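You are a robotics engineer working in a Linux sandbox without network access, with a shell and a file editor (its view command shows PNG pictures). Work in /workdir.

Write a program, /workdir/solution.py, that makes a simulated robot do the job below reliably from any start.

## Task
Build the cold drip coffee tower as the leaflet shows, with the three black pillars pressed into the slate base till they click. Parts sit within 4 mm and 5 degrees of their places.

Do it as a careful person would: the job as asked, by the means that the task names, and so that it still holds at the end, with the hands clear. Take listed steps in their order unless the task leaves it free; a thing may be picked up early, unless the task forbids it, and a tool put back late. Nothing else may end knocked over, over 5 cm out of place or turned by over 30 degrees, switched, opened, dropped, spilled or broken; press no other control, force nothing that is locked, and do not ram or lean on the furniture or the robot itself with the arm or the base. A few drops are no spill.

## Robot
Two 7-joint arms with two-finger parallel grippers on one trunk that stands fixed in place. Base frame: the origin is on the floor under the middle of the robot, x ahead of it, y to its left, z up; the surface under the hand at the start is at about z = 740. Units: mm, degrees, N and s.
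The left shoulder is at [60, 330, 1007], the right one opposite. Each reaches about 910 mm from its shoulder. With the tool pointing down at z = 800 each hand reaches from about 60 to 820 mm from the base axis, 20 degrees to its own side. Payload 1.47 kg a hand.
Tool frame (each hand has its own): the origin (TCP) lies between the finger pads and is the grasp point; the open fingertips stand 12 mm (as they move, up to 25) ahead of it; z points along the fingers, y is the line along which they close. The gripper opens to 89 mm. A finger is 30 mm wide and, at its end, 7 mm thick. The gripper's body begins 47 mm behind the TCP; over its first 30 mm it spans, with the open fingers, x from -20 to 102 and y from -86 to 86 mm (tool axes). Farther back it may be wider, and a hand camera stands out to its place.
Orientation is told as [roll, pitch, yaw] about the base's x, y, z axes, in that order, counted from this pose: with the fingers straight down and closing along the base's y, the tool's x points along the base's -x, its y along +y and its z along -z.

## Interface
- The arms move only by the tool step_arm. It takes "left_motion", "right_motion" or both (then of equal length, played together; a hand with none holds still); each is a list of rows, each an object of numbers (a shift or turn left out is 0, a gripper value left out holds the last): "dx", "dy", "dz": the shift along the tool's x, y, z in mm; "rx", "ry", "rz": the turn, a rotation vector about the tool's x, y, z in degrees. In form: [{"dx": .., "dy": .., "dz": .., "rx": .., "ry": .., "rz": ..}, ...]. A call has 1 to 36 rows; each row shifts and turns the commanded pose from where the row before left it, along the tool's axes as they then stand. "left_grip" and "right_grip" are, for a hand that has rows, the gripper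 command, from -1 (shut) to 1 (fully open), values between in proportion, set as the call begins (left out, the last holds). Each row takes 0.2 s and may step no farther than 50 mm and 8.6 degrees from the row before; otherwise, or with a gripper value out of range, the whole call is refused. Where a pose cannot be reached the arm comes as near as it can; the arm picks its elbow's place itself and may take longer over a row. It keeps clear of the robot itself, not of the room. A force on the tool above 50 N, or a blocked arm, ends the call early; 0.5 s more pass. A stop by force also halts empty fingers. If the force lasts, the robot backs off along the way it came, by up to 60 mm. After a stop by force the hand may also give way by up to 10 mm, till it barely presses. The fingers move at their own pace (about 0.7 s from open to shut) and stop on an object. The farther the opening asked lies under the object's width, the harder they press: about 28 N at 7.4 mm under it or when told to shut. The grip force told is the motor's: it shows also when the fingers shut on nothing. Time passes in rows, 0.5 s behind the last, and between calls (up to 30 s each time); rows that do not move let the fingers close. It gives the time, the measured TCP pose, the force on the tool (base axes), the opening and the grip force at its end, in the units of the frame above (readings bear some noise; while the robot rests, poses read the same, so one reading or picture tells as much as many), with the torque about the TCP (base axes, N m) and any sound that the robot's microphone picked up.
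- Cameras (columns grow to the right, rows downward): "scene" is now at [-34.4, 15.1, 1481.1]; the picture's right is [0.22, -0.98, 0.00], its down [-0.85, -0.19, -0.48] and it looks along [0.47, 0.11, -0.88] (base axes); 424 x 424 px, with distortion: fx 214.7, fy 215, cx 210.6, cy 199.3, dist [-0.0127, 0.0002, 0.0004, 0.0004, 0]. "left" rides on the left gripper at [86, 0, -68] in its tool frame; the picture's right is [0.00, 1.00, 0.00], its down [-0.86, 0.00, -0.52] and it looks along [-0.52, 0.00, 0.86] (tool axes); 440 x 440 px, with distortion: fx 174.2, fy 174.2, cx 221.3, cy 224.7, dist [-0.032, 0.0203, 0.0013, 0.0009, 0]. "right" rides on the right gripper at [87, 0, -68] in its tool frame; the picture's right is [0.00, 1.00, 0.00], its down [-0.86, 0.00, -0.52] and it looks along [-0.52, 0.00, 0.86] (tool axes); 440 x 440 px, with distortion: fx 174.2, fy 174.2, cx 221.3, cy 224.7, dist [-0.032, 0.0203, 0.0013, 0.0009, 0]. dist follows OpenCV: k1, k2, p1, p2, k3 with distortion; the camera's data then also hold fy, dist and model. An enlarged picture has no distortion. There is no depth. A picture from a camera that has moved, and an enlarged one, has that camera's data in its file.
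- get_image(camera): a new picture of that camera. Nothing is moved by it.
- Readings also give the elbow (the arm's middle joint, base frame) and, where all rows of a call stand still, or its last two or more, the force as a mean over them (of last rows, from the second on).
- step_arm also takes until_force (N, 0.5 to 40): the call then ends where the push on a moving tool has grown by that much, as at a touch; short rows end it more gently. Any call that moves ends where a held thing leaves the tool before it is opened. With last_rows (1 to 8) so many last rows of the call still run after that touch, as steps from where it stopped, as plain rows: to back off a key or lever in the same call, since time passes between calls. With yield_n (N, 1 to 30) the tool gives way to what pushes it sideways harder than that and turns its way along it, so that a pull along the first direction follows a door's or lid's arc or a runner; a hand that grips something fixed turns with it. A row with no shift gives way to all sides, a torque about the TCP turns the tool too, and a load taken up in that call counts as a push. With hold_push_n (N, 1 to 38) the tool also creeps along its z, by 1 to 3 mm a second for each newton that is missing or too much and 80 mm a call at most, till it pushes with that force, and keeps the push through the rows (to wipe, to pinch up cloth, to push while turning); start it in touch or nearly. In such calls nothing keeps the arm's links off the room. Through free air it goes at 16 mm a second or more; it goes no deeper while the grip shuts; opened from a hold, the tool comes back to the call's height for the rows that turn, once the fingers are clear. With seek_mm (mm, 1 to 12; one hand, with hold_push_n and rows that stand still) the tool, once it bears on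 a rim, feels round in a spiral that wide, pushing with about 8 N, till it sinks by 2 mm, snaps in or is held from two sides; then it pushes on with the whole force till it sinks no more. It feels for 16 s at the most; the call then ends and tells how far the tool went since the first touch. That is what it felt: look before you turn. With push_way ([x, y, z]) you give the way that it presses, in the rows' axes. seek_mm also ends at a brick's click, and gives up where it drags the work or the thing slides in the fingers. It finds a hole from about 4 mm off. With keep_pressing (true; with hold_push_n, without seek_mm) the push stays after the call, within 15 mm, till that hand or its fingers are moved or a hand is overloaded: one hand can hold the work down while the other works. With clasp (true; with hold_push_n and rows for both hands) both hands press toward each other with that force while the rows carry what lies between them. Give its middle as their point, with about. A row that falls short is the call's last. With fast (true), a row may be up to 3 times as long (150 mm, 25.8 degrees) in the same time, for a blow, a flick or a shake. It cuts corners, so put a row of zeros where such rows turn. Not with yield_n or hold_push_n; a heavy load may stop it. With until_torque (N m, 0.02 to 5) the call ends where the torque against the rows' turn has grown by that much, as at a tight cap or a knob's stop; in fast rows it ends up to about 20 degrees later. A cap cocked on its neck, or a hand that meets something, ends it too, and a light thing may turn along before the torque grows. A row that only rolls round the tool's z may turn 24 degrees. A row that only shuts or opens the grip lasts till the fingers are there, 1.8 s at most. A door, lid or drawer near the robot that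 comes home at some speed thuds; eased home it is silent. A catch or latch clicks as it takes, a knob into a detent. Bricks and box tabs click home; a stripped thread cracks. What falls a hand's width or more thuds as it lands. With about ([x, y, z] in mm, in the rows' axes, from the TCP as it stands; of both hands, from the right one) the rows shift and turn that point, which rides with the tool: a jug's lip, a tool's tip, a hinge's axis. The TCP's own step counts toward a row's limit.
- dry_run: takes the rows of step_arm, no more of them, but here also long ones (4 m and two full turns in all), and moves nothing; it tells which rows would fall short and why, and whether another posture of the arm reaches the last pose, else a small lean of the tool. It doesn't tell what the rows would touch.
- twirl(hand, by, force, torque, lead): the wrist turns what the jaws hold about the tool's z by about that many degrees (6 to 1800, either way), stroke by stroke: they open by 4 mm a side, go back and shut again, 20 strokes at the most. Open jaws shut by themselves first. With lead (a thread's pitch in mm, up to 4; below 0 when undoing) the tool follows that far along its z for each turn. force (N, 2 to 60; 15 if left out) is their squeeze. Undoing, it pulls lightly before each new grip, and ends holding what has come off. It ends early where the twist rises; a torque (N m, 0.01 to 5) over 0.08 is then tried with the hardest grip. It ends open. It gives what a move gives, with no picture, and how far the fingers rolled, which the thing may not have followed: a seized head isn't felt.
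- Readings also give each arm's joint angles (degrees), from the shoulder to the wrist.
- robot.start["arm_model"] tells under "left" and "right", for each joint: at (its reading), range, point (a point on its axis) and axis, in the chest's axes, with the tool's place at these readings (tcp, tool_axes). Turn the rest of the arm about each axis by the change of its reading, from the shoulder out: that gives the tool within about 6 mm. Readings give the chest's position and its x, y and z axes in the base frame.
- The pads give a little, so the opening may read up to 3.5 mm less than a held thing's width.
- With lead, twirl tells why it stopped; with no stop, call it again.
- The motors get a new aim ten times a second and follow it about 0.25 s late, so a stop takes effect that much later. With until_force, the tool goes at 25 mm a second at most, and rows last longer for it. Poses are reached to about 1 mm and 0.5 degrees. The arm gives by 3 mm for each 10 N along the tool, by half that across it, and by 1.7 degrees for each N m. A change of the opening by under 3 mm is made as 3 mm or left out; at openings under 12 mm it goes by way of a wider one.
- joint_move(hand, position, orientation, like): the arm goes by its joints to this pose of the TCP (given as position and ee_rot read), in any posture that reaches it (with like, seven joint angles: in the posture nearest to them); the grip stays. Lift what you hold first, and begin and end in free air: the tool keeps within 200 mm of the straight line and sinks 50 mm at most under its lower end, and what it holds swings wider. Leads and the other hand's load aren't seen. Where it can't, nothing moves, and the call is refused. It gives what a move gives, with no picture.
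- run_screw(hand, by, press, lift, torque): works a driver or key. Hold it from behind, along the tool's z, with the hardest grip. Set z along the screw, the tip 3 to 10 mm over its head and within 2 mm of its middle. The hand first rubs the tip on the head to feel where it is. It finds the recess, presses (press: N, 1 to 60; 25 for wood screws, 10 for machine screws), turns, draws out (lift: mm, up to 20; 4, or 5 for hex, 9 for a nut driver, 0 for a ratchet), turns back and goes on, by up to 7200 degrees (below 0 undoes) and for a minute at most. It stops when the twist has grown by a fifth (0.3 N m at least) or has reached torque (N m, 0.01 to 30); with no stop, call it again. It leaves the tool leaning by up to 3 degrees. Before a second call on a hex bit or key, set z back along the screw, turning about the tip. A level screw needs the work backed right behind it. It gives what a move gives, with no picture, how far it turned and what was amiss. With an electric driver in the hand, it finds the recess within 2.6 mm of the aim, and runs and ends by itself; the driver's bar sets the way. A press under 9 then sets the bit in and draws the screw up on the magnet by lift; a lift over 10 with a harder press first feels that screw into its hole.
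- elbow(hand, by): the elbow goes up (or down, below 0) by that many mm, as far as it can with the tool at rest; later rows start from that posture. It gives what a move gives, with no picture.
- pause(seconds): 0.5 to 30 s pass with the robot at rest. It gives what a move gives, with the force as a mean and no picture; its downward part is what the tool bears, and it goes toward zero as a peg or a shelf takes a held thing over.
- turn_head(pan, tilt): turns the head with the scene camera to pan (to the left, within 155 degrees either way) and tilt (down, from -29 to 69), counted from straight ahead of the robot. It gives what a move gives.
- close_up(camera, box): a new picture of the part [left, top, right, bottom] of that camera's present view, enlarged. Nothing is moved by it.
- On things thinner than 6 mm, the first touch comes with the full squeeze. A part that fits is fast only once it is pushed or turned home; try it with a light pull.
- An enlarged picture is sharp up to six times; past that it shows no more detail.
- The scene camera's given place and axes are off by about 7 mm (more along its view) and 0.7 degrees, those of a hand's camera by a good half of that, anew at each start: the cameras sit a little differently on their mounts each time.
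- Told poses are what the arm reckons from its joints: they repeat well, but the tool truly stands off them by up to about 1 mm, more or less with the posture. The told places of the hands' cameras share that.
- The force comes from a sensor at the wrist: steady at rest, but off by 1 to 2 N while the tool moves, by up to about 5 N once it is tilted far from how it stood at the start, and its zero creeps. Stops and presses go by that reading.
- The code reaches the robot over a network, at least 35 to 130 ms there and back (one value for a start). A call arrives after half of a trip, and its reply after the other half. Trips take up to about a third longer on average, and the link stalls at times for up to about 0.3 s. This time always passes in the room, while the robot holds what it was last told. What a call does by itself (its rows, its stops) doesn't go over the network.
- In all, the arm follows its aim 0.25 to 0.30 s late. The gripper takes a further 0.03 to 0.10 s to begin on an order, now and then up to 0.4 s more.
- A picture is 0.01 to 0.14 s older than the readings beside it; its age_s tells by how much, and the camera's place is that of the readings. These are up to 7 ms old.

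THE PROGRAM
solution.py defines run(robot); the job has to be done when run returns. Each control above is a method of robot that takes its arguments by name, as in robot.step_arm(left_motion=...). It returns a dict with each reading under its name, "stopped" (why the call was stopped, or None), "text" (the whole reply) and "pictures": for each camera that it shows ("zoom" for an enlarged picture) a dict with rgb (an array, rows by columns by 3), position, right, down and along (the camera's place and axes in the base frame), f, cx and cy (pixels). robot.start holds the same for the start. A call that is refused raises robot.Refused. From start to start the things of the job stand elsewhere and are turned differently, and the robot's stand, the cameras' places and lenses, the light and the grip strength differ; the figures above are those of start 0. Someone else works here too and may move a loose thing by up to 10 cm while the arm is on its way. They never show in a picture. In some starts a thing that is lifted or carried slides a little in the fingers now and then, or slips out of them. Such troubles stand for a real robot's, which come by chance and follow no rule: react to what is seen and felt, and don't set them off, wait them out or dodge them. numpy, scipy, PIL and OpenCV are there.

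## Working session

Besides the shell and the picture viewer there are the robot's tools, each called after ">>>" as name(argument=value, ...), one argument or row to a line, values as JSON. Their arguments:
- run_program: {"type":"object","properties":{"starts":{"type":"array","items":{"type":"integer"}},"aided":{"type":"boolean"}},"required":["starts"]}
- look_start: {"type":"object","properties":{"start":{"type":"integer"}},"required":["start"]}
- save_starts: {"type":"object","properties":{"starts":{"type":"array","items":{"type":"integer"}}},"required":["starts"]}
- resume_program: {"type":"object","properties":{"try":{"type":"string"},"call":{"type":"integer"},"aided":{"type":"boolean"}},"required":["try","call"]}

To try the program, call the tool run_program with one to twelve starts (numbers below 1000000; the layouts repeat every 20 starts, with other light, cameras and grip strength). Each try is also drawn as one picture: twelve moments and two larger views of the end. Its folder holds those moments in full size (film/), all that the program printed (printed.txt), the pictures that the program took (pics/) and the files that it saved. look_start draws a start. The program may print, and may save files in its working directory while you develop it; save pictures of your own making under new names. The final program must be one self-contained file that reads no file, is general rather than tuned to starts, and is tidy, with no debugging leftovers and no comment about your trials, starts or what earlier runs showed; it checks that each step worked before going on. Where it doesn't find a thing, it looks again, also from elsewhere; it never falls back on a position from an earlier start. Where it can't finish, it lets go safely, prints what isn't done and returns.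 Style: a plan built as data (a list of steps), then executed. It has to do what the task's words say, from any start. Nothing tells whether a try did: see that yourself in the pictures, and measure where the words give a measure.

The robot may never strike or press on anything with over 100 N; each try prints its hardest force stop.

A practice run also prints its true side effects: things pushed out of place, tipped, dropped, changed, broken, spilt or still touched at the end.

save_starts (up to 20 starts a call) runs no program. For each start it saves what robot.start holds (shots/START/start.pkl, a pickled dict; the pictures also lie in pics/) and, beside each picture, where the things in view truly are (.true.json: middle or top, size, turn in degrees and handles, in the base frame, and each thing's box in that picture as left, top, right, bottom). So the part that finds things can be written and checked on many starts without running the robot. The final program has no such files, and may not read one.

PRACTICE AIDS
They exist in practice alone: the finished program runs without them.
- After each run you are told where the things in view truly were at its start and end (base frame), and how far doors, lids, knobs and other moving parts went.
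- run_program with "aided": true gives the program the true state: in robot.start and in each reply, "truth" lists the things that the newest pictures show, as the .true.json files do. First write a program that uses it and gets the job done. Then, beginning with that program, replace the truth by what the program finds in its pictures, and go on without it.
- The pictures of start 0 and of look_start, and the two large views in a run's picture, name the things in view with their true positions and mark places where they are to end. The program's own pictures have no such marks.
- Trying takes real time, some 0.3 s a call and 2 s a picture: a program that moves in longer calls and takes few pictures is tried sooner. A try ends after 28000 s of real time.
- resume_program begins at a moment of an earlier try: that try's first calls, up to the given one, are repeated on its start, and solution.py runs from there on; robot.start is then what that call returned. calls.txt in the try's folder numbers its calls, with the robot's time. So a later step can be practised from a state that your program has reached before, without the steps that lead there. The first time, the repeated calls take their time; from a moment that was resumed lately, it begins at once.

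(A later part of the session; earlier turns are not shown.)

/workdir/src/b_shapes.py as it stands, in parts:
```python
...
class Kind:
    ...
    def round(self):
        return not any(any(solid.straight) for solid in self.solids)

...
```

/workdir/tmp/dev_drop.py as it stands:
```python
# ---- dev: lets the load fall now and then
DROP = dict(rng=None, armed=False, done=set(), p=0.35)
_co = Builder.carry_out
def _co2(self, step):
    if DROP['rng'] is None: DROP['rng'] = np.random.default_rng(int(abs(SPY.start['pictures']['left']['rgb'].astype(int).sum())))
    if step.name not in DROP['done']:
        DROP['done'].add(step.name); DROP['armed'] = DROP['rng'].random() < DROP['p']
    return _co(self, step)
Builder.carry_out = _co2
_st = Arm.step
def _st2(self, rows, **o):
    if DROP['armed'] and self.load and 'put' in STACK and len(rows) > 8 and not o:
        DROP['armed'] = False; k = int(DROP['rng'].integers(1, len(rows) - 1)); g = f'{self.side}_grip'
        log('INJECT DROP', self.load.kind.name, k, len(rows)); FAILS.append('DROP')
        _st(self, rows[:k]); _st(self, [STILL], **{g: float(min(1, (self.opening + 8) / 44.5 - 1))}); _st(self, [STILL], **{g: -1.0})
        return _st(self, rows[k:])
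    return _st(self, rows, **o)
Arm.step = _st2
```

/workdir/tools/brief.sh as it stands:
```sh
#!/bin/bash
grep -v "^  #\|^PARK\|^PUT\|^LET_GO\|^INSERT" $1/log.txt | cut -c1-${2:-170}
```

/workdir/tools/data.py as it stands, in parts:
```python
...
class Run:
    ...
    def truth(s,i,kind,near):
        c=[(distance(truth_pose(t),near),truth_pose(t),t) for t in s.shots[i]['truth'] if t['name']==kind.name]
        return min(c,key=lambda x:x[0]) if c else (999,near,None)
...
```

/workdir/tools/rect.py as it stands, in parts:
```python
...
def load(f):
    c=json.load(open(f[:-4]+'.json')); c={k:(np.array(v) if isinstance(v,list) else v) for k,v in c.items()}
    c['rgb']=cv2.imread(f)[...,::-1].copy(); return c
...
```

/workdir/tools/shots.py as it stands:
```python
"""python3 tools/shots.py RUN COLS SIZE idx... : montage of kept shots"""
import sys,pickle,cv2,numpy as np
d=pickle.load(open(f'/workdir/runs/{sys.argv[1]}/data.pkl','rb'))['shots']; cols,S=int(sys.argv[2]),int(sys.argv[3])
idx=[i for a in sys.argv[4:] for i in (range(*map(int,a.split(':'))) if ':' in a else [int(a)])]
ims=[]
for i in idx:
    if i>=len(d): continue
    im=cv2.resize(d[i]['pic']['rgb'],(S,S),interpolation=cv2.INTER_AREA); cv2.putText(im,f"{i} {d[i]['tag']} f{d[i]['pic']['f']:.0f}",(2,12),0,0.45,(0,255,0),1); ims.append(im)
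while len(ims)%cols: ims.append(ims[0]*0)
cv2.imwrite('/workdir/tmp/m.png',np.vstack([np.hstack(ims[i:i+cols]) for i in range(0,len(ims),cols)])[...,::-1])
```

```bash
cd /workdir && for s in 12 11; do echo "=== $s"; tools/brief.sh runs/015_start$s 150 | sed -n '/INJECT/,$p' | head -64; done
```

```text
=== 12
INJECT DROP black pillar 8 18
HEARD 65 ['heard: thud']
FAILURE in put the black pillar slipped out of the fingers
BACK_OFF 
LOOK_FOR black pillar 
    see[20] black pillar share 0.18 n350 col 0.14 at [498.2 -17.7 874.3] tilt 6.2 err [ -26.8 -255.7  125.3] ttilt 90 2s
    see[20] black pillar share 0.24 n360 col 0.11 at [552.5  86.3 832.2] tilt 8.1 err [  27.5 -151.7   83.2] ttilt 90 2s
    see[20] black pillar share 0.32 n360 col 0.11 at [521.5  86.9 826.2] tilt 29.1 err [  -3.5 -151.1   77.2] ttilt 90 5s
    see[20] black pillar share 0.24 n361 col 0.11 at [553.5  51.3 800.8] tilt 52.2 err [  28.5 -186.7   51.8] ttilt 90 5s
    see[20] black pillar share 0.31 n163 col 0.28 at [540.4   9.2 744. ] tilt 88.7 err [  15.4 -228.8   -5. ] ttilt 90 5s
    see[20] black pillar share 0.31 n280 col 0.15 at [546.3  68.1 810.5] tilt 141.5 err [  21.3 -169.9   61.5] ttilt 90 5s
    see[22] black pillar share 0.09 n304 col 0.12 at [500.2 -14.9 854.9] tilt 4.2 err [ -24.8 -252.9  105.9] ttilt 90 2s
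    see[22] black pillar share 0.35 n359 col 0.34 at [616.5 -52.6 813. ] tilt 11.8 err [  91.5 -290.6   64. ] ttilt 90 2s
    see[22] black pillar share 0.30 n359 col 0.16 at [535.4  74.3 822.6] tilt 36.9 err [  10.4 -163.7   73.6] ttilt 90 5s
    see[22] black pillar share 0.26 n379 col 0.11 at [535.9  63.3 806.6] tilt 52.5 err [  10.9 -174.7   57.6] ttilt 90 5s
    see[22] black pillar share 0.31 n367 col 0.17 at [ 613.8 -109.3  758.9] tilt 89.1 err [  88.8 -347.3    9.9] ttilt 90 5s
    see[22] black pillar share 0.29 n289 col 0.15 at [539.4  68.5 807.9] tilt 136.9 err [  14.4 -169.5   58.9] ttilt 90 5s
CARRY_OUT first black pillar 
    see[23] black pillar share 0.24 n171 col 0.27 moved [ 4.9 -3.8  0.2] tilt 11.4 err [  96.4 -294.3   64.3] ttilt 90 0s
FAILURE in fetch the black pillar is not where it was
BACK_OFF 
LOOK_FOR black pillar 
    see[25] black pillar share 0.00 n0 col 0.04 at [616.5 -52.6 615. ] tilt 11.8 err [  91.5 -290.6 -134. ] ttilt 90 2s
    see[25] black pillar share 0.21 n350 col 0.07 at [556.6  89.6 827.1] tilt 6.9 err [  31.6 -148.4   78.1] ttilt 90 2s
    see[25] black pillar share 0.21 n309 col 0.13 at [556.7  37.  796.9] tilt 38.5 err [  31.7 -201.    47.9] ttilt 90 5s
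    see[25] black pillar share 0.25 n294 col 0.14 at [561.8  62.4 781.5] tilt 52.9 err [  36.8 -175.6   32.5] ttilt 90 5s
    see[25] black pillar share 0.31 n318 col 0.07 at [539.   37.7 764.8] tilt 93.1 err [  14.  -200.3   15.8] ttilt 90 5s
    see[25] black pillar share 0.34 n234 col 0.19 at [567.1  68.2 785.9] tilt 134.8 err [  42.1 -169.8   36.9] ttilt 90 5s
CARRY_OUT first black pillar 
    see[26] black pillar share 0.10 n82 col 0.21 moved [-2.7 -1.7  0.1] tilt 134.8 err [  39.4 -171.5   37. ] ttilt 90 0s
FAILURE in fetch the black pillar is not where it was
BACK_OFF 
LOOK_FOR black pillar 
    see[28] black pillar share 0.16 n197 col 0.18 at [565.4  68.7 757.1] tilt 137.1 err [  40.4 -169.3    8.1] ttilt 90 2s
    see[28] black pillar share 0.30 n206 col 0.33 at [440.5 -52.5 809.9] tilt 4.0 err [ -84.5 -290.5   60.9] ttilt 90 2s
    see[28] black pillar share 0.27 n308 col 0.16 at [565.9  69.6 801.1] tilt 25.1 err [  40.9 -168.4   52.1] ttilt 90 5s
    see[28] black pillar share 0.25 n354 col 0.18 at [555.3  50.2 800. ] tilt 52.3 err [  30.3 -187.8   51. ] ttilt 90 5s
    see[28] black pillar share 0.16 n211 col 0.24 at [573.1 -75.4 755.4] tilt 91.1 err [  48.1 -313.4    6.4] ttilt 90 5s
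    see[28] black pillar share 0.27 n306 col 0.32 at [518.5 219.6 789.4] tilt 130.2 err [ -6.5 -18.4  40.4] ttilt 90 5s
    see[30] black pillar share 0.07 n221 col 0.26 at [565.1  68.3 779.8] tilt 135.7 err [  40.1 -169.7   30.8] ttilt 90 2s
    see[30] black pillar share 0.29 n340 col 0.25 at [620.1 -48.3 810.9] tilt 13.3 err [  95.1 -286.3   61.9] ttilt 90 2s
    see[30] black pillar share 0.27 n359 col 0.42 at [542.3 219.5 797.8] tilt 27.4 err [ 17.3 -18.5  48.8] ttilt 90 6s
    see[30] black pillar share 0.24 n332 col 0.35 at [556.2  25.9 778. ] tilt 67.3 err [  31.2 -212.1   29. ] ttilt 90 6s
    see[30] black pillar share 0.29 n250 col 0.27 at [571.8  -8.9 749.8] tilt 88.3 err [  46.8 -246.9    0.8] ttilt 90 5s
    see[30] black pillar share 0.35 n282 col 0.41 at [548.5 220.1 782.3] tilt 139.5 err [ 23.5 -17.9  33.3] ttilt 90 6s
CARRY_OUT first black pillar 
    see[31] black pillar share 0.12 n126 col 0.35 moved [ 1.   4.4 -0. ] tilt 139.5 err [ 24.5 -13.5  33.3] ttilt 90 0s
FAILURE in fetch the black pillar is not where it was
BACK_OFF 
LOOK_FOR black pillar 
    see[33] black pillar share 0.14 n189 col 0.36 at [548.8 220.1 740.1] tilt 142.0 err [ 23.8 -17.9  -8.9] ttilt 90 2s
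    see[33] black pillar share 0.25 n351 col 0.26 at [433.5 273.5 811.8] tilt 4.6 err [ 13.5 -14.5  -3.2] ttilt 0 2s
    see[33] black pillar share 0.24 n365 col 0.31 at [501.  238.5 798.2] tilt 34.7 err [-24.    0.5  49.2] ttilt 90 6s
    see[33] black pillar share 0.26 n382 col 0.52 at [522.  244.1 773.3] tilt 60.8 err [-3.   6.1 24.3] ttilt 90 6s
    see[33] black pillar share 0.28 n345 col 0.57 at [526.2 238.4 750.2] tilt 89.0 err [1.2 0.4 1.2] ttilt 90 6s
    see[33] black pillar share 0.25 n285 col 0.40 at [505.3 241.6 784.7] tilt 138.8 err [-19.7   3.6  35.7] ttilt 90 6s
    see[35] black pillar share 0.19 n233 col 0.40 at [547.8 219.9 765. ] tilt 139.3 err [ 22.8 -18.1  16. ] ttilt 90 2s
    see[35] black pillar share 0.19 n40 col 0.55 at [411.4 303.5 811.3] tilt 13.7 err [-8.6 15.5 -3.7] ttilt 0 2s
    see[35] black pillar share 0.23 n349 col 0.48 at [537.3 232.1 794.4] tilt 24.3 err [12.3 -5.9 45.4] ttilt 90 5s
    see[35] black pillar share 0.26 n382 col 0.54 at [524.  238.2 776.7] tilt 57.3 err [-1.   0.2 27.7] ttilt 90 5s
    see[35] black pillar share 0.25 n370 col 0.53 at [526.2 237.5 749.6] tilt 91.4 err [ 1.2 -0.5  0.6] ttilt 90 5s
    see[35] black pillar share 0.29 n270 col 0.48 at [518.5 237.5 778.8] tilt 139.7 err [-6.5 -0.5 29.8] ttilt 90 5s
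    see[37] black pillar share 0.00 n0 col 0.21 at [548.5 220.1 638.3] tilt 139.5 err [  23.5  -17.9 -110.7] ttilt 90 2s
    see[37] black pillar share 0.29 n249 col 0.33 at [536.8 304.3 808.6] tilt 11.8 err [ 6.8 15.3 -6.4] ttilt 0 2s
=== 11
INJECT DROP black pillar 10 13
FAILURE in put the black pillar slipped out of the fingers
BACK_OFF 
LOOK_FOR black pillar 
    see[20] black pillar share 0.26 n279 col 0.24 at [512.   83.2 784.5] tilt 2.2 err [-24.  -20.8 -41.5] ttilt 30 2s
    see[20] black pillar share 0.28 n355 col 0.47 at [556.7 121.1 828.3] tilt 11.6 err [20.7 17.1  2.3] ttilt 30 2s
    see[20] black pillar share 0.41 n354 col 0.69 at [538.9 106.2 827.3] tilt 25.5 err [2.9 2.2 1.3] ttilt 30 5s
    see[20] black pillar share 0.19 n382 col 0.30 at [549.7 111.5 809.4] tilt 56.6 err [ 13.7   7.5 -16.6] ttilt 30 5s
    see[20] black pillar share 0.22 n408 col 0.29 at [546.4  96.2 779.8] tilt 88.0 err [ 10.4  -7.8 -46.2] ttilt 30 5s
    see[20] black pillar share 0.22 n336 col 0.39 at [542.4 107.3 818.6] tilt 132.2 err [ 6.4  3.3 -7.4] ttilt 30 5s
CARRY_OUT first black pillar 
    see[21] black pillar share 0.31 n171 col 0.59 moved [ 1.4 -0.5 -0.1] tilt 26.3 err [4.3 1.6 1.3] ttilt 30 1s
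FAILURE in fetch the black pillar is not where it was
BACK_OFF 
LOOK_FOR black pillar 
    see[23] black pillar share 0.54 n351 col 0.67 at [538.7 105.8 825. ] tilt 27.3 err [ 2.7  1.8 -1. ] ttilt 30 2s
    see[23] black pillar share 0.46 n350 col 0.62 at [544.5 114.1 831.6] tilt 13.4 err [ 8.5 10.1  5.6] ttilt 30 2s
    see[23] black pillar share 0.44 n358 col 0.66 at [542.1 110.5 827.2] tilt 20.3 err [6.1 6.5 1.2] ttilt 30 5s
    see[23] black pillar share 0.29 n394 col 0.34 at [545.7 117.6 805.1] tilt 70.0 err [  9.7  13.6 -20.9] ttilt 30 5s
    see[23] black pillar share 0.25 n364 col 0.43 at [539.  109.3 778. ] tilt 93.4 err [  3.    5.3 -48. ] ttilt 30 5s
    see[23] black pillar share 0.16 n326 col 0.25 at [502.1 232.5 788. ] tilt 126.9 err [-18.9 -47.5 -27. ] ttilt 0 5s
CARRY_OUT first black pillar 
    see[24] black pillar share 0.53 n157 col 0.65 moved [-2.3 -0.1  0.2] tilt 29.3 err [ 0.4  1.7 -0.8] ttilt 30 1s
FAILURE in close_on the left arm did not get through (stopped in row 6 (left hand): the force on the tool changed by as much as was asked; the command
BACK_OFF 
LOOK_FOR black pillar 
    see[26] black pillar share 0.52 n351 col 0.68 at [538.7 105.6 823.1] tilt 27.3 err [ 2.7  1.6 -2.9] ttilt 31 2s
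    see[26] black pillar share 0.43 n356 col 0.58 at [547.1 117.4 830.5] tilt 10.0 err [11.1 13.4  4.5] ttilt 31 2s
    see[26] black pillar share 0.46 n357 col 0.69 at [541.7 109.8 825. ] tilt 21.1 err [ 5.7  5.8 -1. ] ttilt 31 6s
    see[26] black pillar share 0.27 n390 col 0.36 at [546.7 117.2 809.1] tilt 69.3 err [ 10.7  13.2 -16.9] ttilt 31 6s
    see[26] black pillar share 0.28 n366 col 0.48 at [540.9 108.7 777.8] tilt 79.2 err [  4.9   4.7 -48.2] ttilt 31 5s
    see[26] black pillar share 0.17 n318 col 0.25 at [493.1 232.1 789.1] tilt 129.2 err [-27.9 -47.9 -25.9] ttilt 0 6s
CARRY_OUT first black pillar 
    see[27] black pillar share 0.48 n171 col 0.60 moved [ 1.5 -3.7  0.2] tilt 29.6 err [ 4.2 -2.1 -2.7] ttilt 31 1s
FAILURE in close_on the left arm did not get through (stopped in row 6 (left hand): the force on the tool changed by as much as was asked; the command
BACK_OFF 
LOOK_FOR black pillar 
    see[29] black pillar share 0.53 n353 col 0.67 at [536.9 104.6 824.9] tilt 29.8 err [ 0.9  0.6 -1.1] ttilt 31 2s
    see[29] black pillar share 0.44 n354 col 0.60 at [545.9 118.2 830.6] tilt 10.1 err [ 9.9 14.2  4.6] ttilt 31 2s
    see[29] black pillar share 0.45 n355 col 0.71 at [541.  111.  826.4] tilt 20.7 err [5.  7.  0.4] ttilt 31 5s
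    see[29] black pillar share 0.29 n386 col 0.33 at [545.1 118.9 808.8] tilt 72.0 err [  9.1  14.9 -17.2] ttilt 31 5s
    see[29] black pillar share 0.27 n367 col 0.46 at [538.8 111.6 780.7] tilt 79.8 err [  2.8   7.6 -45.3] ttilt 31 5s
    see[29] black pillar share 0.19 n276 col 0.16 at [540.2 240.2 786. ] tilt 137.0 err [ 19.2 -39.8 -29. ] ttilt 0 5s
CARRY_OUT first black pillar 
    see[30] black pillar share 0.60 n175 col 0.55 moved [ 0.6 -2.1  0.2] tilt 30.6 err [ 1.5 -1.5 -0.8] ttilt 31 1s
FAILURE in close_on the left arm did not get through (stopped in row 6 (left hand): the force on the tool changed by as much as was asked; the command
BACK_OFF 
LOOK_FOR black pillar 
    see[32] black pillar share 0.53 n353 col 0.69 at [536.6 104.7 824.8] tilt 30.1 err [ 0.6  0.7 -1.2] ttilt 31 2s
    see[32] black pillar share 0.38 n350 col 0.62 at [543.7 115.4 833.5] tilt 11.6 err [ 7.7 11.4  7.5] ttilt 31 2s
    see[32] black pillar share 0.49 n352 col 0.64 at [539.8 109.6 825. ] tilt 22.9 err [ 3.8  5.6 -1. ] ttilt 31 6s
    see[32] black pillar share 0.28 n389 col 0.42 at [542.4 115.2 805.9] tilt 67.7 err [  6.4  11.2 -20.1] ttilt 31 6s
    see[32] black pillar share 0.15 n274 col 0.17 at [472.7 -49.  757. ] tilt 87.7 err [ -63.3 -153.   -69. ] ttilt 31 5s
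    see[32] black pillar share 0.19 n286 col 0.18 at [543.9 240.5 785.2] tilt 133.1 err [ 22.9 -39.5 -29.8] ttilt 0 6s
CARRY_OUT first black pillar 
    see[33] black pillar share 0.64 n130 col 0.63 moved [-0.7  0.6  0.1] tilt 30.5 err [-0.2  1.3 -1.1] ttilt 31 1s
FAILURE in close_on the left arm did not get through (stopped in row 7 (left hand): the force on the tool changed by as much as was asked; the command
BACK_OFF 
LOOK_FOR black pillar 
    see[35] black pillar share 0.52 n350 col 0.68 at [535.5 106.3 824.2] tilt 29.2 err [ 1.5  1.3 -1.8] ttilt 31 2s
    see[35] black pillar share 0.33 n290 col 0.59 at [542.8 117.5 832.2] tilt 13.8 err [ 8.8 12.5  6.2] ttilt 31 2s
    see[35] black pillar share 0.49 n351 col 0.69 at [537.8 109.9 826.6] tilt 23.9 err [3.8 4.9 0.6] ttilt 31 5s
    see[35] black pillar share 0.32 n395 col 0.41 at [542.3 118.6 801.8] tilt 69.8 err [  8.3  13.6 -24.2] ttilt 31 5s
    see[35] black pillar share 0.21 n371 col 0.43 at [541.9 120.4 777.6] tilt 84.9 err [  7.9  15.4 -48.4] ttilt 31 5s
```

```bash
cd /workdir && for s in 4 10 11 12; do echo "=== $s"; grep -A5 "INJECT" runs/015_start$s/log.txt | cut -c1-230; done
```

```text
=== 4
INJECT DROP black pillar 9 14
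  #73 192.8 l n9  [401.3, 81.0, 903.8] [0.0, -0.1, -144.6] F [0.3, 0.3, 0.1] M [-0.03, 0.03, -0.01] op 17.5 J [-6, -6, 42, 133, 5, 52, 68] 
  #74 193.8 l n1 {'left_grip': -0.43} [401.5, 81.0, 903.9] [0.0, 0.0, -144.6] F [0.2, 0.3, 0.4] M [-0.03, 0.02, -0.01] op 25.2 J [-6, -6, 42, 133, 5, 52, 68] 
  #75 194.8 l n1 {'left_grip': -1.0} [401.5, 81.0, 903.8] [0.0, 0.0, -144.6] F [0.2, 0.2, 0.4] M [-0.02, 0.03, -0.01] op 10.1 J [-6, -6, 42, 133, 5, 52, 68] 
  #76 196.4 l n5  [348.1, 15.1, 903.9] [0.0, 0.1, -160.0] F [0.0, 0.5, 0.1] M [-0.06, -0.01, -0.01] op 10.1 J [0, -5, 47, 132, 5, 52, 64] 
FAILURE in put the black pillar slipped out of the fingers
=== 10
INJECT DROP drip screen 5 14
  #219 444.3 r n5  [504.1, -74.7, 941.3] [0.0, 12.3, -80.8] F [0.8, -0.8, 0.5] M [0.09, 0.12, 0.03] op 11.9 J [1, 8, 25, 114, 10, 56, -79] 
  #220 445.3 r n1 {'right_grip': -0.55} [504.0, -74.3, 941.5] [0.0, 12.3, -80.8] F [1.0, -0.6, 0.8] M [0.06, 0.14, 0.04] op 20.5 J [1, 8, 25, 114, 10, 56, -79] 
  #221 446.4 r n1 {'right_grip': -1.0} [504.0, -74.3, 941.5] [0.0, 12.3, -80.8] F [1.0, -0.5, 0.9] M [0.05, 0.14, 0.04] op 0.0 J [1, 8, 25, 114, 10, 56, -79] heard: crash
HEARD 221 ['heard: crash']
  #222 448.8 r n9  [539.0, 68.6, 994.5] [-0.1, 12.2, -140.0] F [0.9, -0.6, 0.7] M [0.07, 0.14, 0.05] op 0.0 J [23, 21, 20, 90, -9, 58, 5] 
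=== 11
INJECT DROP black pillar 10 13
  #64 168.3 l n10  [534.7, 118.6, 973.1] [0.2, -0.1, 25.3] F [-0.3, 0.4, -0.1] M [-0.03, -0.04, -0.01] op 17.6 J [-1, 10, 27, 104, -5, 66, -127] 
  #65 169.3 l n1 {'left_grip': -0.42} [534.5, 118.4, 973.2] [0.2, -0.1, 25.3] F [0.0, 0.6, 0.2] M [-0.07, 0.01, 0.0] op 25.2 J [-1, 10, 27, 104, -5, 66, -127] 
  #66 170.7 l n1 {'left_grip': -1.0} [534.5, 118.4, 973.2] [0.2, -0.1, 25.3] F [0.0, 0.2, 0.2] M [-0.02, 0.01, 0.0] op 0.0 J [-1, 10, 27, 104, -5, 66, -127] 
  #67 171.9 l n3  [513.3, 83.6, 972.6] [0.2, -0.1, 19.8] F [-0.3, 0.1, -0.1] M [0.0, -0.03, 0.0] op 0.0 J [2, 10, 29, 105, -6, 66, -128] 
FAILURE in put the black pillar slipped out of the fingers
=== 12
INJECT DROP black pillar 8 18
  #64 169.2 l n8  [572.0, 140.6, 962.2] [-0.1, -0.2, -110.3] F [0.3, -0.1, -0.3] M [0.03, 0.04, 0.0] op 17.8 J [3, 16, 20, 99, -5, 66, 94] 
  #65 170.2 l n1 {'left_grip': -0.42} [571.8, 140.1, 962.1] [-0.1, -0.3, -110.4] F [0.3, 0.1, 0.0] M [-0.02, 0.04, 0.0] op 26.3 J [3, 16, 20, 99, -5, 66, 94] heard: thud
HEARD 65 ['heard: thud']
  #66 171.6 l n1 {'left_grip': -1.0} [571.8, 140.1, 962.1] [-0.1, -0.3, -110.4] F [0.3, 0.0, 0.0] M [0.0, 0.05, -0.01] op 0.0 J [3, 16, 20, 99, -5, 66, 94] 
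  #67 174.2 l n10  [498.8, -15.9, 904.4] [-0.3, 0.0, -90.3] F [0.2, -0.1, -0.2] M [0.02, 0.02, 0.01] op 0.0 J [17, 22, 24, 101, -10, 60, 135] 
--
INJECT DROP black pillar 7 10
  #159 557.1 l n7  [527.5, 150.9, 968.8] [-0.1, -0.2, -129.9] F [0.6, 0.3, -0.5] M [-0.04, 0.08, 0.0] op 17.8 J [1, 6, 21, 109, -2, 65, 73] 
  #160 558.1 l n1 {'left_grip': -0.42} [527.6, 150.7, 969.2] [0.0, -0.2, -129.9] F [0.3, 0.5, -0.1] M [-0.08, 0.03, 0.0] op 26.3 J [1, 6, 21, 109, -2, 65, 73] heard: thud
HEARD 160 ['heard: thud']
  #161 559.3 l n1 {'left_grip': -1.0} [527.6, 150.7, 969.1] [0.0, -0.2, -129.9] F [0.4, 0.3, -0.1] M [-0.04, 0.06, 0.0] op 0.0 J [1, 6, 21, 109, -2, 65, 73] 
  #162 560.5 l n3  [526.0, 107.7, 971.0] [-0.1, -0.2, -129.9] F [0.6, 0.5, -0.1] M [-0.06, 0.09, 0.0] op 0.0 J [4, 10, 23, 106, -4, 66, 78] 
```

```bash
cd /workdir && cat tools/events.py | head -30; for d in runs/012_*; do echo "== $d"; grep -n -B4 -A2 "slipped" $d/log.txt | cut -c1-200 | head -12; done
```

```text
"""What moved, by the truth, other than with the hand."""
import sys,pickle,numpy as np
for run in sys.argv[1:]:
    d=pickle.load(open(f'/workdir/runs/{run}/data.pkl','rb')); print('==',run)
    last={}
    lines={int(l.split()[0][1:]):l for l in open(f'/workdir/runs/{run}/log.txt') if l.startswith('  #')}
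    for n,name,r in d['calls']:
        for h in('left','right'):
            pass
        l=lines.get(n,'')
        if 'heard' in l and 'snap' not in l or 'left the tool' in l: print(n,l.split('J [')[0][:110],l.split(']')[-1][:90].strip())
== runs/012_start109
== runs/012_start133
== runs/012_start156
== runs/012_start179
== runs/012_start21
== runs/012_start42
== runs/012_start66
== runs/012_start87
```

```bash
cd /workdir && python3 tools/shots.py 015_start12 4 380 19 20 32 33 34 35 36 37 && tools/brief.sh runs/015_start12 150 | sed -n '/INJECT/,$p' | sed -n '65,120p' | grep -v "share 0.[012]"; tools/brief.sh runs/015_start4 150 | sed -n '/CARRY_OUT beaker/,/INJECT/p'
```

```text
    see[37] black pillar share 0.33 n340 col 0.07 at [427.  413.3 828.2] tilt 25.2 err [  7.  125.3  13.2] ttilt 0 5s
    see[37] black pillar share 0.31 n377 col 0.08 at [416.3 451.1 801.5] tilt 68.8 err [ -3.7 163.1 -13.5] ttilt 0 5s
    see[37] black pillar share 0.36 n194 col 0.14 at [518.  494.7 759. ] tilt 81.6 err [-12.  205.7 -56. ] ttilt 0 5s
    see[37] black pillar share 0.30 n276 col 0.09 at [422.  387.3 815.5] tilt 139.4 err [ 2.  99.3  0.5] ttilt 0 5s
CARRY_OUT first black pillar 
    see[38] black pillar share 0.60 n178 col 0.57 moved [ 0.6 -0.2 -0.1] tilt 0.1 err [ 1.8 -0.3 -0.1] ttilt 0 1s
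    see[39] slate base share 0.70 n300 col 0.68 moved [ 0.5  1.1 -0.3] tilt 0.0 err [ 1.  -0.4 -0.3] ttilt 0 0s
    see[40] black pillar share 0.53 n181 col 0.46 moved [ 1.3  0.5 -0.3] tilt 0.4 err [ 0.4 -0.1  0.3] ttilt 0 0s
    see[40] black pillar share 0.53 n179 col 0.48 moved [ 1.2  0.7 -0.5] tilt 0.4 err [0.3 0.2 0.1] ttilt 0 0s
    see[40] black pillar share 0.52 n173 col 0.48 moved [1.1 2.4 5.2] tilt 1.0 err [ 0.2  1.8 -1.2] ttilt 0 0s
    see[40] black pillar share 0.53 n182 col 0.48 moved [ 0.1 -0.   0. ] tilt 0.4 err [0.4 0.2 0.1] ttilt 0 0s
    see[40] black pillar share 0.53 n182 col 0.48 moved [ 0. -0.  0.] tilt 0.4 err [0.4 0.1 0.1] ttilt 0 0s
PRESS_HOME left  
STRAIGHTEN left first black pillar black pillar 
    see[41] slate base share 0.66 n283 col 0.64 moved [ 0.4 -0.2  0.1] tilt 0.0 err [ 1.4 -0.6 -0.2] ttilt 0 0s
    see[42] black pillar share 0.49 n171 col 0.63 moved [-0.4  1.  -0. ] tilt 0.7 err [ 0.8 -0.4 -0.3] ttilt 1 1s
    misplaced 1.6
CARRY_OUT second black pillar 
    see[43] black pillar share 0.60 n177 col 0.52 moved [ 0.6  0.6 -0. ] tilt 0.1 err [ 2.1 -0.5 -0. ] ttilt 0 1s
INJECT DROP black pillar 7 10
HEARD 160 ['heard: thud']
FAILURE in put the black pillar slipped out of the fingers
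BACK_OFF 
LOOK_FOR black pillar 
    see[45] black pillar share 0.43 n349 col 0.59 at [528.3 148.8 829. ] tilt 0.2 err [ 1.3 -0.2  0. ] ttilt 0 2s
CARRY_OUT second black pillar 
    see[46] black pillar share 0.59 n178 col 0.58 moved [-0.2  0.1 -0. ] tilt 0.1 err [ 1.1 -0.1 -0.2] ttilt 0 1s
    see[47] slate base share 0.74 n248 col 0.48 moved [-0.7  0.2  0. ] tilt 0.0 err [ 0.7 -0.4 -0.1] ttilt 0 0s
    see[48] black pillar share 0.48 n182 col 0.52 moved [1.2 0.3 0.5] tilt 0.2 err [0.9 0.1 0.3] ttilt 0 0s
    see[48] black pillar share 0.48 n182 col 0.52 moved [1.2 0.3 0.5] tilt 0.3 err [0.9 0.1 0.3] ttilt 0 0s
    see[48] black pillar share 0.46 n179 col 0.54 moved [2.7 1.3 6. ] tilt 1.2 err [ 2.5  1.1 -1.2] ttilt 0 0s
    see[48] black pillar share 0.32 n180 col 0.48 moved [3.  1.3 1.8] tilt 3.5 err [  2.7   1.2 -12.4] ttilt 0 0s
    see[48] black pillar share 0.48 n182 col 0.53 moved [ 0.1  0.  -0. ] tilt 0.3 err [1.  0.2 0.3] ttilt 0 0s
    see[48] black pillar share 0.48 n182 col 0.52 moved [ 0.  0. -0.] tilt 0.3 err [1.  0.2 0.2] ttilt 0 0s
PRESS_HOME left  
STRAIGHTEN left second black pillar black pillar 
    see[49] slate base share 0.64 n237 col 0.55 moved [-0.  -0.4 -0.2] tilt 0.0 err [ 0.7 -0.8 -0.3] ttilt 0 0s
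    see[50] black pillar share 0.58 n175 col 0.58 moved [-0.2 -0.2  0. ] tilt 0.4 err [ 1.5 -0.  -0.3] ttilt 0 1s
    misplaced 0.8
CARRY_OUT third black pillar 
FAILURE in fetch no hand can bring the black pillar to its place
BACK_OFF 
CARRY_OUT third black pillar 
FAILURE in fetch no hand can bring the black pillar to its place
CARRY_OUT beaker 
    see[14] glass beaker share 0.05 n459 col 0.11 moved [-0.4 -2.   0.1] tilt 0.1 err [  7.8 -80.7  -0.2] ttilt 0 0s
FAILURE in fetch the glass beaker is not where it was
BACK_OFF 
LOOK_FOR glass beaker 
    see[16] glass beaker share 0.03 n918 col 0.15 at [ 590.2 -196.7  781.7] tilt 0.3 err [  8.2 -78.7  -0.3] ttilt 0 1s
    see[16] glass beaker share 0.49 n918 col 0.60 at [ 584.9 -120.1  783.3] tilt 2.1 err [ 2.9 -2.1  1.3] ttilt 0 1s
    see[16] glass beaker share 0.42 n918 col 0.52 at [ 584.3 -112.3  792.1] tilt 16.9 err [ 2.3  5.7 10.1] ttilt 0 2s
    see[16] glass beaker share 0.28 n890 col 0.40 at [ 578.2 -104.7  786.6] tilt 48.2 err [-3.8 13.3  4.6] ttilt 0 3s
    see[16] glass beaker share 0.22 n860 col 0.52 at [ 579.5 -119.3  775.2] tilt 82.1 err [-2.5 -1.3 -6.8] ttilt 0 2s
    see[16] glass beaker share 0.30 n918 col 0.40 at [ 584.3 -119.1  794.2] tilt 134.8 err [ 2.3 -1.1 12.2] ttilt 0 2s
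CARRY_OUT beaker 
    see[17] glass beaker share 0.51 n400 col 0.64 moved [-2.   2.6  0.6] tilt 0.1 err [0.9 0.5 0.4] ttilt 0 0s
    see[18] slate base share 0.63 n298 col 0.73 moved [ 1.4 -0.1  0.6] tilt 0.0 err [1.2 0.1 0.6] ttilt 0 0s
    see[19] glass beaker share 0.48 n447 col 0.55 moved [ 0.3 -0.3  1.1] tilt 0.1 err [0.3 0.1 0.3] ttilt 0 0s
    see[19] glass beaker share 0.47 n447 col 0.55 moved [ 0.5 -0.3  1.2] tilt 0.1 err [0.5 0.1 0.5] ttilt 0 0s
    see[19] glass beaker share 0.40 n447 col 0.53 moved [-0.4 -0.1  6.7] tilt 0.5 err [-0.4  0.3 -1.1] ttilt 0 0s
    see[19] glass beaker share 0.35 n451 col 0.46 moved [-0.1 -0.3  0.3] tilt 0.7 err [ -0.    0.2 -14.5] ttilt 0 0s
    see[19] glass beaker share 0.31 n449 col 0.40 moved [-1.6  0.7  5.6] tilt 2.3 err [ -1.6   1.1 -16.2] ttilt 0 0s
    see[19] glass beaker share 0.27 n459 col 0.38 moved [-1.5 -0.1  0.2] tilt 2.5 err [ -1.5   0.3 -28.6] ttilt 0 0s
    see[19] glass beaker share 0.24 n459 col 0.45 moved [-6.1  3.2  2. ] tilt 4.6 err [ -6.1   3.7 -33.8] ttilt 0 0s
    see[19] glass beaker share 0.48 n447 col 0.55 moved [-0.1 -0.  -0. ] tilt 0.0 err [0.4 0.1 0.5] ttilt 0 0s
    see[19] glass beaker share 0.48 n448 col 0.55 moved [-0. -0.  0.] tilt 0.0 err [0.4 0.1 0.5] ttilt 0 0s
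LOWER right  
    see[20] glass beaker share 0.57 n363 col 0.47 moved [-0.   0.2 -0.1] tilt 0.3 err [0.7 0.4 1. ] ttilt 0 0s
    misplaced 1.1
CARRY_OUT first black pillar 
    see[21] black pillar share 0.67 n178 col 0.51 moved [-0.5 -0.1  0.1] tilt 0.2 err [ 0.2 -0.9  0.1] ttilt 0 1s
INJECT DROP black pillar 9 14
```

View /workdir/tmp/m.png

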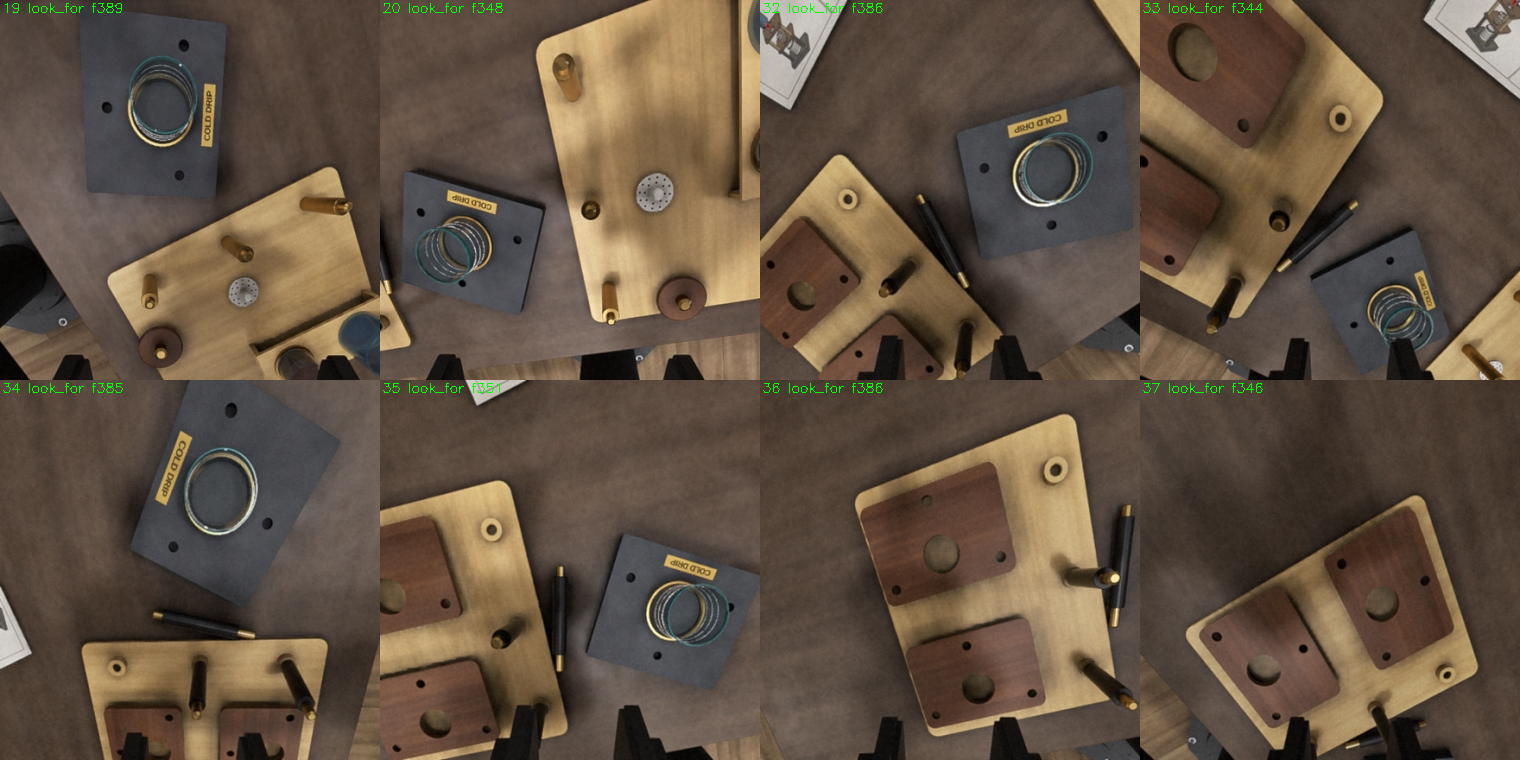

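```bash
cd /workdir && python3 tools/events.py 012_start109 012_start133 012_start156 012_start179 012_start21 012_start42 012_start66 012_start87 | cut -c1-220; grep -l "FAIL" runs/012_*/log.txt
```

```text
== 012_start109
== 012_start133
== 012_start156
223   #223 388.9 r n9  [685.8, -121.8, 854.5] [8.8, -1.2, -33.1] F [0.0, 0.1, -0.2] M [-0.02, 0.0, 0.01] op 17.6  heard: crash
232   #232 403.6 r n1 {'right_grip': -0.06} [597.8, 11.1, 943.1] [0.0, 12.0, -109.8] F [-0.2, 0.1, 0.5] M [-0.04,  heard: thud
== 012_start179
== 012_start21
== 012_start42
93   #93 157.1 l n15  [607.1, 297.0, 918.9] [-0.3, 0.1, -89.4] F [0.2, -0.1, -0.2] M [0.01, 0.03, 0.01] op 0.0  stopped in row 7 (left hand): the held thing left the tool; the commanded pose is now the
== 012_start66
215   #215 365.4 r n14  [516.5, -63.9, 892.9] [0.1, 32.2, -40.3] F [-0.4, -0.1, 0.6] M [0.0, -0.08, -0.01] op 41.5 heard: thud, thud
== 012_start87
193   #193 291.4 l n9  [481.0, 461.2, 806.4] [-0.4, 0.2, -92.3] F [0.2, -0.4, 0.2] M [0.05, 0.02, 0.0] op 7.5  stopped in row 6 (left hand): the held thing left the tool; the commanded pose is now the
runs/012_start156/log.txt
runs/012_start21/log.txt
runs/012_start42/log.txt
runs/012_start87/log.txt
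```

```bash
cd /workdir && sed -n '/#89 /,/#97 /p' runs/012_start42/log.txt | cut -c1-330; echo; sed -n '/#190 /,/#197 /p' runs/012_start87/log.txt | cut -c1-330; echo;  sed -n '/#219 /,/#224 /p' runs/012_start156/log.txt | cut -c1-230; python3 - <<'E'
import pickle
for run,name,n0 in (('012_start42','black pillar',93),('012_start87','walnut deck',193)):
    d=pickle.load(open(f'runs/{run}/data.pkl','rb'))
    for n,nm,r in d['calls']:
        if n0-4<=n<=n0+8 and r.get('truth'): print(run,n,nm,[(t['centre'],t['tilt'],t['yaw']) for t in r['truth'] if t['name']==name])
E
```

```text
  #89 147.8 l n2  [621.0, 379.9, 922.3] [-0.2, 0.0, -40.1] F [-0.3, 0.0, -0.7] M [0.01, -0.04, 0.01] op 42.4 J [5, 20, -12, 98, 5, 62, 132] 
  #90 151.5 l n16 {'until_force': 6} [620.9, 379.9, 847.0] [-0.2, 0.0, -40.1] F [0.0, 0.0, -0.2] M [0.01, 0.0, 0.01] op 42.4 J [5, 26, -11, 104, 6, 51, 131] 
  #91 152.7 l n1 {'left_grip': -1.0} [620.8, 379.9, 847.0] [-0.2, 0.0, -40.1] F [0.1, 0.2, -0.1] M [0.0, -0.02, 0.01] op 17.6 J [5, 26, -11, 104, 6, 51, 131] 
  #92 155.1 l n9  [620.3, 380.0, 874.6] [-0.2, 0.0, -40.1] F [-0.1, 0.0, -0.5] M [0.01, -0.02, 0.01] op 17.6 J [5, 23, -12, 102, 6, 55, 131] 
PUT left second black pillar
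  #93 157.1 l n15  [607.1, 297.0, 918.9] [-0.3, 0.1, -89.4] F [0.2, -0.1, -0.2] M [0.01, 0.03, 0.01] op 0.0 J [6, 18, -3, 103, 1, 60, 94] stopped in row 7 (left hand): the held thing left the tool; the commanded pose is now the measured one
FAILURE in put the left arm did not get through (stopped in row 7 (left hand): the held thing left the tool; the commanded pose is now the measured one)
RECOVER left
  #94 158.0 l n1 {'left_grip': -0.46} [607.1, 297.2, 918.9] [-0.3, 0.1, -89.3] F [0.1, 0.0, -0.2] M [0.0, 0.01, 0.01] op 23.9 J [6, 18, -3, 103, 1, 60, 94] 
  #95 161.4 l n14  [607.4, 297.2, 995.7] [-0.3, 0.1, -89.3] F [-0.3, 0.0, -0.6] M [-0.01, -0.05, 0.01] op 23.9 J [6, 14, -3, 94, 1, 72, 94] 
  #96 161.4 get_image left
  #97 161.4 get_image right

  #190 287.3 l n2  [480.9, 462.7, 786.0] [-0.5, 0.1, -92.3] F [0.0, -0.5, -0.1] M [0.07, 0.01, 0.0] op 66.3 J [-35, 14, 18, 134, -8, 33, 76] 
  #191 288.3 l n2  [480.3, 461.4, 786.0] [-0.5, 0.1, -92.3] F [0.2, -0.5, -0.2] M [0.06, 0.03, 0.0] op 66.3 J [-35, 14, 18, 134, -8, 33, 76] 
  #192 289.8 l n1 {'left_grip': -1.0} [480.3, 461.5, 786.0] [-0.5, 0.1, -92.3] F [0.0, -0.7, 1.1] M [0.1, 0.21, 0.07] op 50.4 J [-35, 14, 18, 134, -8, 33, 76] 
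  #193 291.4 l n9  [481.0, 461.2, 806.4] [-0.4, 0.2, -92.3] F [0.2, -0.4, 0.2] M [0.05, 0.02, 0.0] op 7.5 J [-36, 11, 18, 134, -6, 36, 75] stopped in row 6 (left hand): the held thing left the tool; the commanded pose is now the measured one
FAILURE in take the left arm did not get through (stopped in row 6 (left hand): the held thing left the tool; the commanded pose is now the measured one)
RECOVER left
  #194 292.6 l n1 {'left_grip': -0.29} [480.8, 461.1, 806.2] [-0.4, 0.1, -92.3] F [0.3, -0.4, -0.2] M [0.06, 0.04, 0.0] op 32.1 J [-36, 11, 18, 134, -6, 36, 75] 
  #195 294.6 l n7  [480.6, 461.7, 836.9] [-0.3, 0.2, -92.3] F [0.0, -0.4, -0.1] M [0.06, -0.01, 0.0] op 32.1 J [-36, 6, 18, 133, -4, 41, 73] 
  #196 294.6 get_image left
  #197 294.6 get_image right

  #219 380.5 r n2  [686.2, -120.8, 894.3] [8.8, -1.2, -33.1] F [0.0, 0.1, 0.6] M [-0.01, 0.0, 0.01] op 41.9 J [-18, 47, 51, 80, -35, 62, -111] 
  #220 384.1 r n15 {'until_force': 6} [686.9, -120.1, 825.5] [8.8, -1.1, -33.1] F [0.1, -0.1, 0.6] M [0.0, 0.02, 0.01] op 41.9 J [-16, 52, 47, 83, -38, 54, -109] 
  #221 385.2 r n2  [685.9, -122.2, 825.8] [8.8, -1.2, -33.1] F [0.2, 0.0, 0.4] M [0.0, 0.03, 0.01] op 41.9 J [-17, 51, 47, 84, -38, 54, -109] 
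  #222 386.4 r n1 {'right_grip': -1.0} [684.7, -123.5, 825.4] [8.1, -1.1, -33.0] F [-3.3, -1.6, 1.9] M [-0.29, 0.2, 0.06] op 18.0 J [-16, 51, 47, 84, -38, 55, -110] 
  #223 388.9 r n9  [685.8, -121.8, 854.5] [8.8, -1.2, -33.1] F [0.0, 0.1, -0.2] M [-0.02, 0.0, 0.01] op 17.6 J [-17, 49, 49, 83, -36, 57, -110] heard: crash
PUT right first brass pillar
  #224 391.9 r n11  [581.3, -36.1, 990.8] [0.0, 11.9, -109.7] F [-0.1, -0.1, 0.1] M [0.0, -0.01, 0.01] op 17.6 J [-13, 24, 48, 93, -12, 61, -34] 
012_start42 89 step_arm [([536.0, 144.0, 817.0], 0, 21.0), ([621.0, 380.0, 815.0], 0, -90.0), ([731.0, 380.0, 815.0], 0, -90.0)]
012_start42 90 step_arm [([536.0, 144.0, 817.0], 0, 21.0), ([621.0, 380.0, 815.0], 0, -90.0), ([731.0, 380.0, 815.0], 0, -90.0)]
012_start42 91 step_arm [([536.0, 144.0, 817.0], 0, 21.0), ([621.0, 379.0, 815.0], 0, -90.0), ([731.0, 380.0, 815.0], 0, -90.0)]
012_start42 92 step_arm [([536.0, 144.0, 817.0], 0, 21.0), ([620.0, 380.0, 843.0], 0, -90.0), ([731.0, 380.0, 815.0], 0, -90.0)]
012_start42 93 step_arm [([536.0, 144.0, 817.0], 0, 21.0), ([600.0, 287.0, 773.0], 90, 134.0), ([731.0, 380.0, 815.0], 0, -90.0)]
012_start42 94 step_arm [([536.0, 144.0, 817.0], 0, 21.0), ([600.0, 288.0, 773.0], 90, 132.0), ([731.0, 380.0, 815.0], 0, -90.0)]
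012_start42 95 step_arm [([536.0, 144.0, 817.0], 0, 21.0), ([600.0, 288.0, 773.0], 90, 132.0), ([731.0, 380.0, 815.0], 0, -90.0)]
012_start42 96 get_image [([536.0, 144.0, 817.0], 0, 21.0), ([600.0, 288.0, 773.0], 90, 132.0), ([731.0, 380.0, 815.0], 0, -90.0)]
012_start42 97 get_image [([536.0, 144.0, 817.0], 0, 21.0), ([600.0, 288.0, 773.0], 90, 132.0), ([731.0, 380.0, 815.0], 0, -90.0)]
012_start87 189 step_arm [([450.0, 463.0, 765.0], 0, -92.0), ([614.0, 457.0, 765.0], 0, -92.0)]
012_start87 190 step_arm [([450.0, 463.0, 765.0], 0, -92.0), ([614.0, 457.0, 765.0], 0, -92.0)]
012_start87 191 step_arm [([450.0, 463.0, 765.0], 0, -92.0), ([614.0, 457.0, 765.0], 0, -92.0)]
012_start87 192 step_arm [([450.0, 463.0, 765.0], 0, -92.0), ([614.0, 457.0, 765.0], 0, -92.0)]
012_start87 193 step_arm [([448.0, 464.0, 765.0], 0, -92.0), ([614.0, 457.0, 765.0], 0, -92.0)]
012_start87 194 step_arm [([448.0, 464.0, 765.0], 0, -92.0), ([614.0, 457.0, 765.0], 0, -92.0)]
012_start87 195 step_arm [([448.0, 464.0, 765.0], 0, -92.0), ([614.0, 457.0, 765.0], 0, -92.0)]
012_start87 196 get_image [([448.0, 464.0, 765.0], 0, -92.0), ([614.0, 457.0, 765.0], 0, -92.0)]
012_start87 197 get_image [([448.0, 464.0, 765.0], 0, -92.0), ([614.0, 457.0, 765.0], 0, -92.0)]
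012_start87 198 close_up [([448.0, 464.0, 765.0], 0, -92.0), ([614.0, 457.0, 765.0], 0, -92.0)]
012_start87 199 step_arm [([448.0, 464.0, 765.0], 0, -92.0), ([614.0, 457.0, 765.0], 0, -92.0)]
012_start87 200 step_arm [([448.0, 464.0, 765.0], 0, -92.0), ([614.0, 457.0, 765.0], 0, -92.0)]
012_start87 201 close_up [([448.0, 464.0, 765.0], 0, -92.0), ([614.0, 457.0, 765.0], 0, -92.0)]
```

```bash
cd /workdir && cat > tools/slides.py <<'E'
"""How held things shifted in the fingers, by the truth."""
import sys,pickle,numpy as np
from scipy.spatial.transform import Rotation as Ro
for run in sys.argv[1:]:
    d=pickle.load(open(f'{run}/data.pkl','rb')); out=[]; carries=0
    for h in ('left','right'):
        held=None
        for n,name,r in d['calls']:
            if h+'_position' not in r or not r.get('truth'): continue
            p=np.array(r[h+'_position']); R=Ro.from_euler('xyz',r[h+'_ee_rot'],degrees=True).as_matrix()
            T=[t for t in r['truth'] if 'board' not in t['name'] and 'base' not in t['name']]
            if r[h+'_gripper_force']<10: held=None; continue
            if not held:
                if not T: continue
                t=min(T,key=lambda t:np.linalg.norm(t['centre']-p)); held=[t['name'],R.T@(t['centre']-p),t['tilt']]; carries+=1; continue
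            T=[t for t in T if t['name']==held[0]]
            if not T: continue
            t=min(T,key=lambda t:np.linalg.norm(R.T@(t['centre']-p)-held[1])); q=R.T@(t['centre']-p)
            if np.linalg.norm(q-held[1])>2.6: out.append(f"#{n} {held[0]} {(R@(q-held[1])).round().tolist()} t{held[2]}>{t['tilt']} op{r[h+'_opening']} z{p[2]:.0f}")
            held[1],held[2]=q,t['tilt']
    print(run,carries,'carries;',' | '.join(out[:7]))
E
python3 tools/slides.py runs/011* runs/012* runs/014* runs/015* | cut -c1-520
```

```text
runs/011_start0 13 carries; 
runs/012_start109 13 carries; 
runs/012_start133 13 carries; 
runs/012_start156 11 carries; #470 walnut deck [0.0, 1.0, -3.0] t0>5 op50.0 z993
runs/012_start179 13 carries; 
runs/012_start21 7 carries; 
runs/012_start42 3 carries; #93 black pillar [-7.0, -10.0, -114.0] t0>90 op0.0 z919
runs/012_start66 13 carries; 
runs/012_start87 9 carries; 
runs/014_start0 17 carries; 
runs/014_start3 15 carries; 
runs/014_start5 5 carries; 
runs/014_start8 11 carries; #253 brass pillar [1.0, 1.0, -24.0] t0>0 op18.0 z852
runs/015_start10 10 carries; #177 walnut deck [-0.0, -1.0, -3.0] t0>0 op50.0 z949 | #222 brass pillar [-45.0, -131.0, -54.0] t0>0 op0.0 z994
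runs/015_start11 3 carries; #67 black pillar [23.0, 35.0, 1.0] t30>30 op0.0 z973
runs/015_start12 7 carries; #67 glass beaker [56.0, 174.0, 58.0] t0>0 op0.0 z904 | #162 black pillar [2.0, 43.0, -2.0] t0>0 op0.0 z971
runs/015_start4 3 carries; 
```

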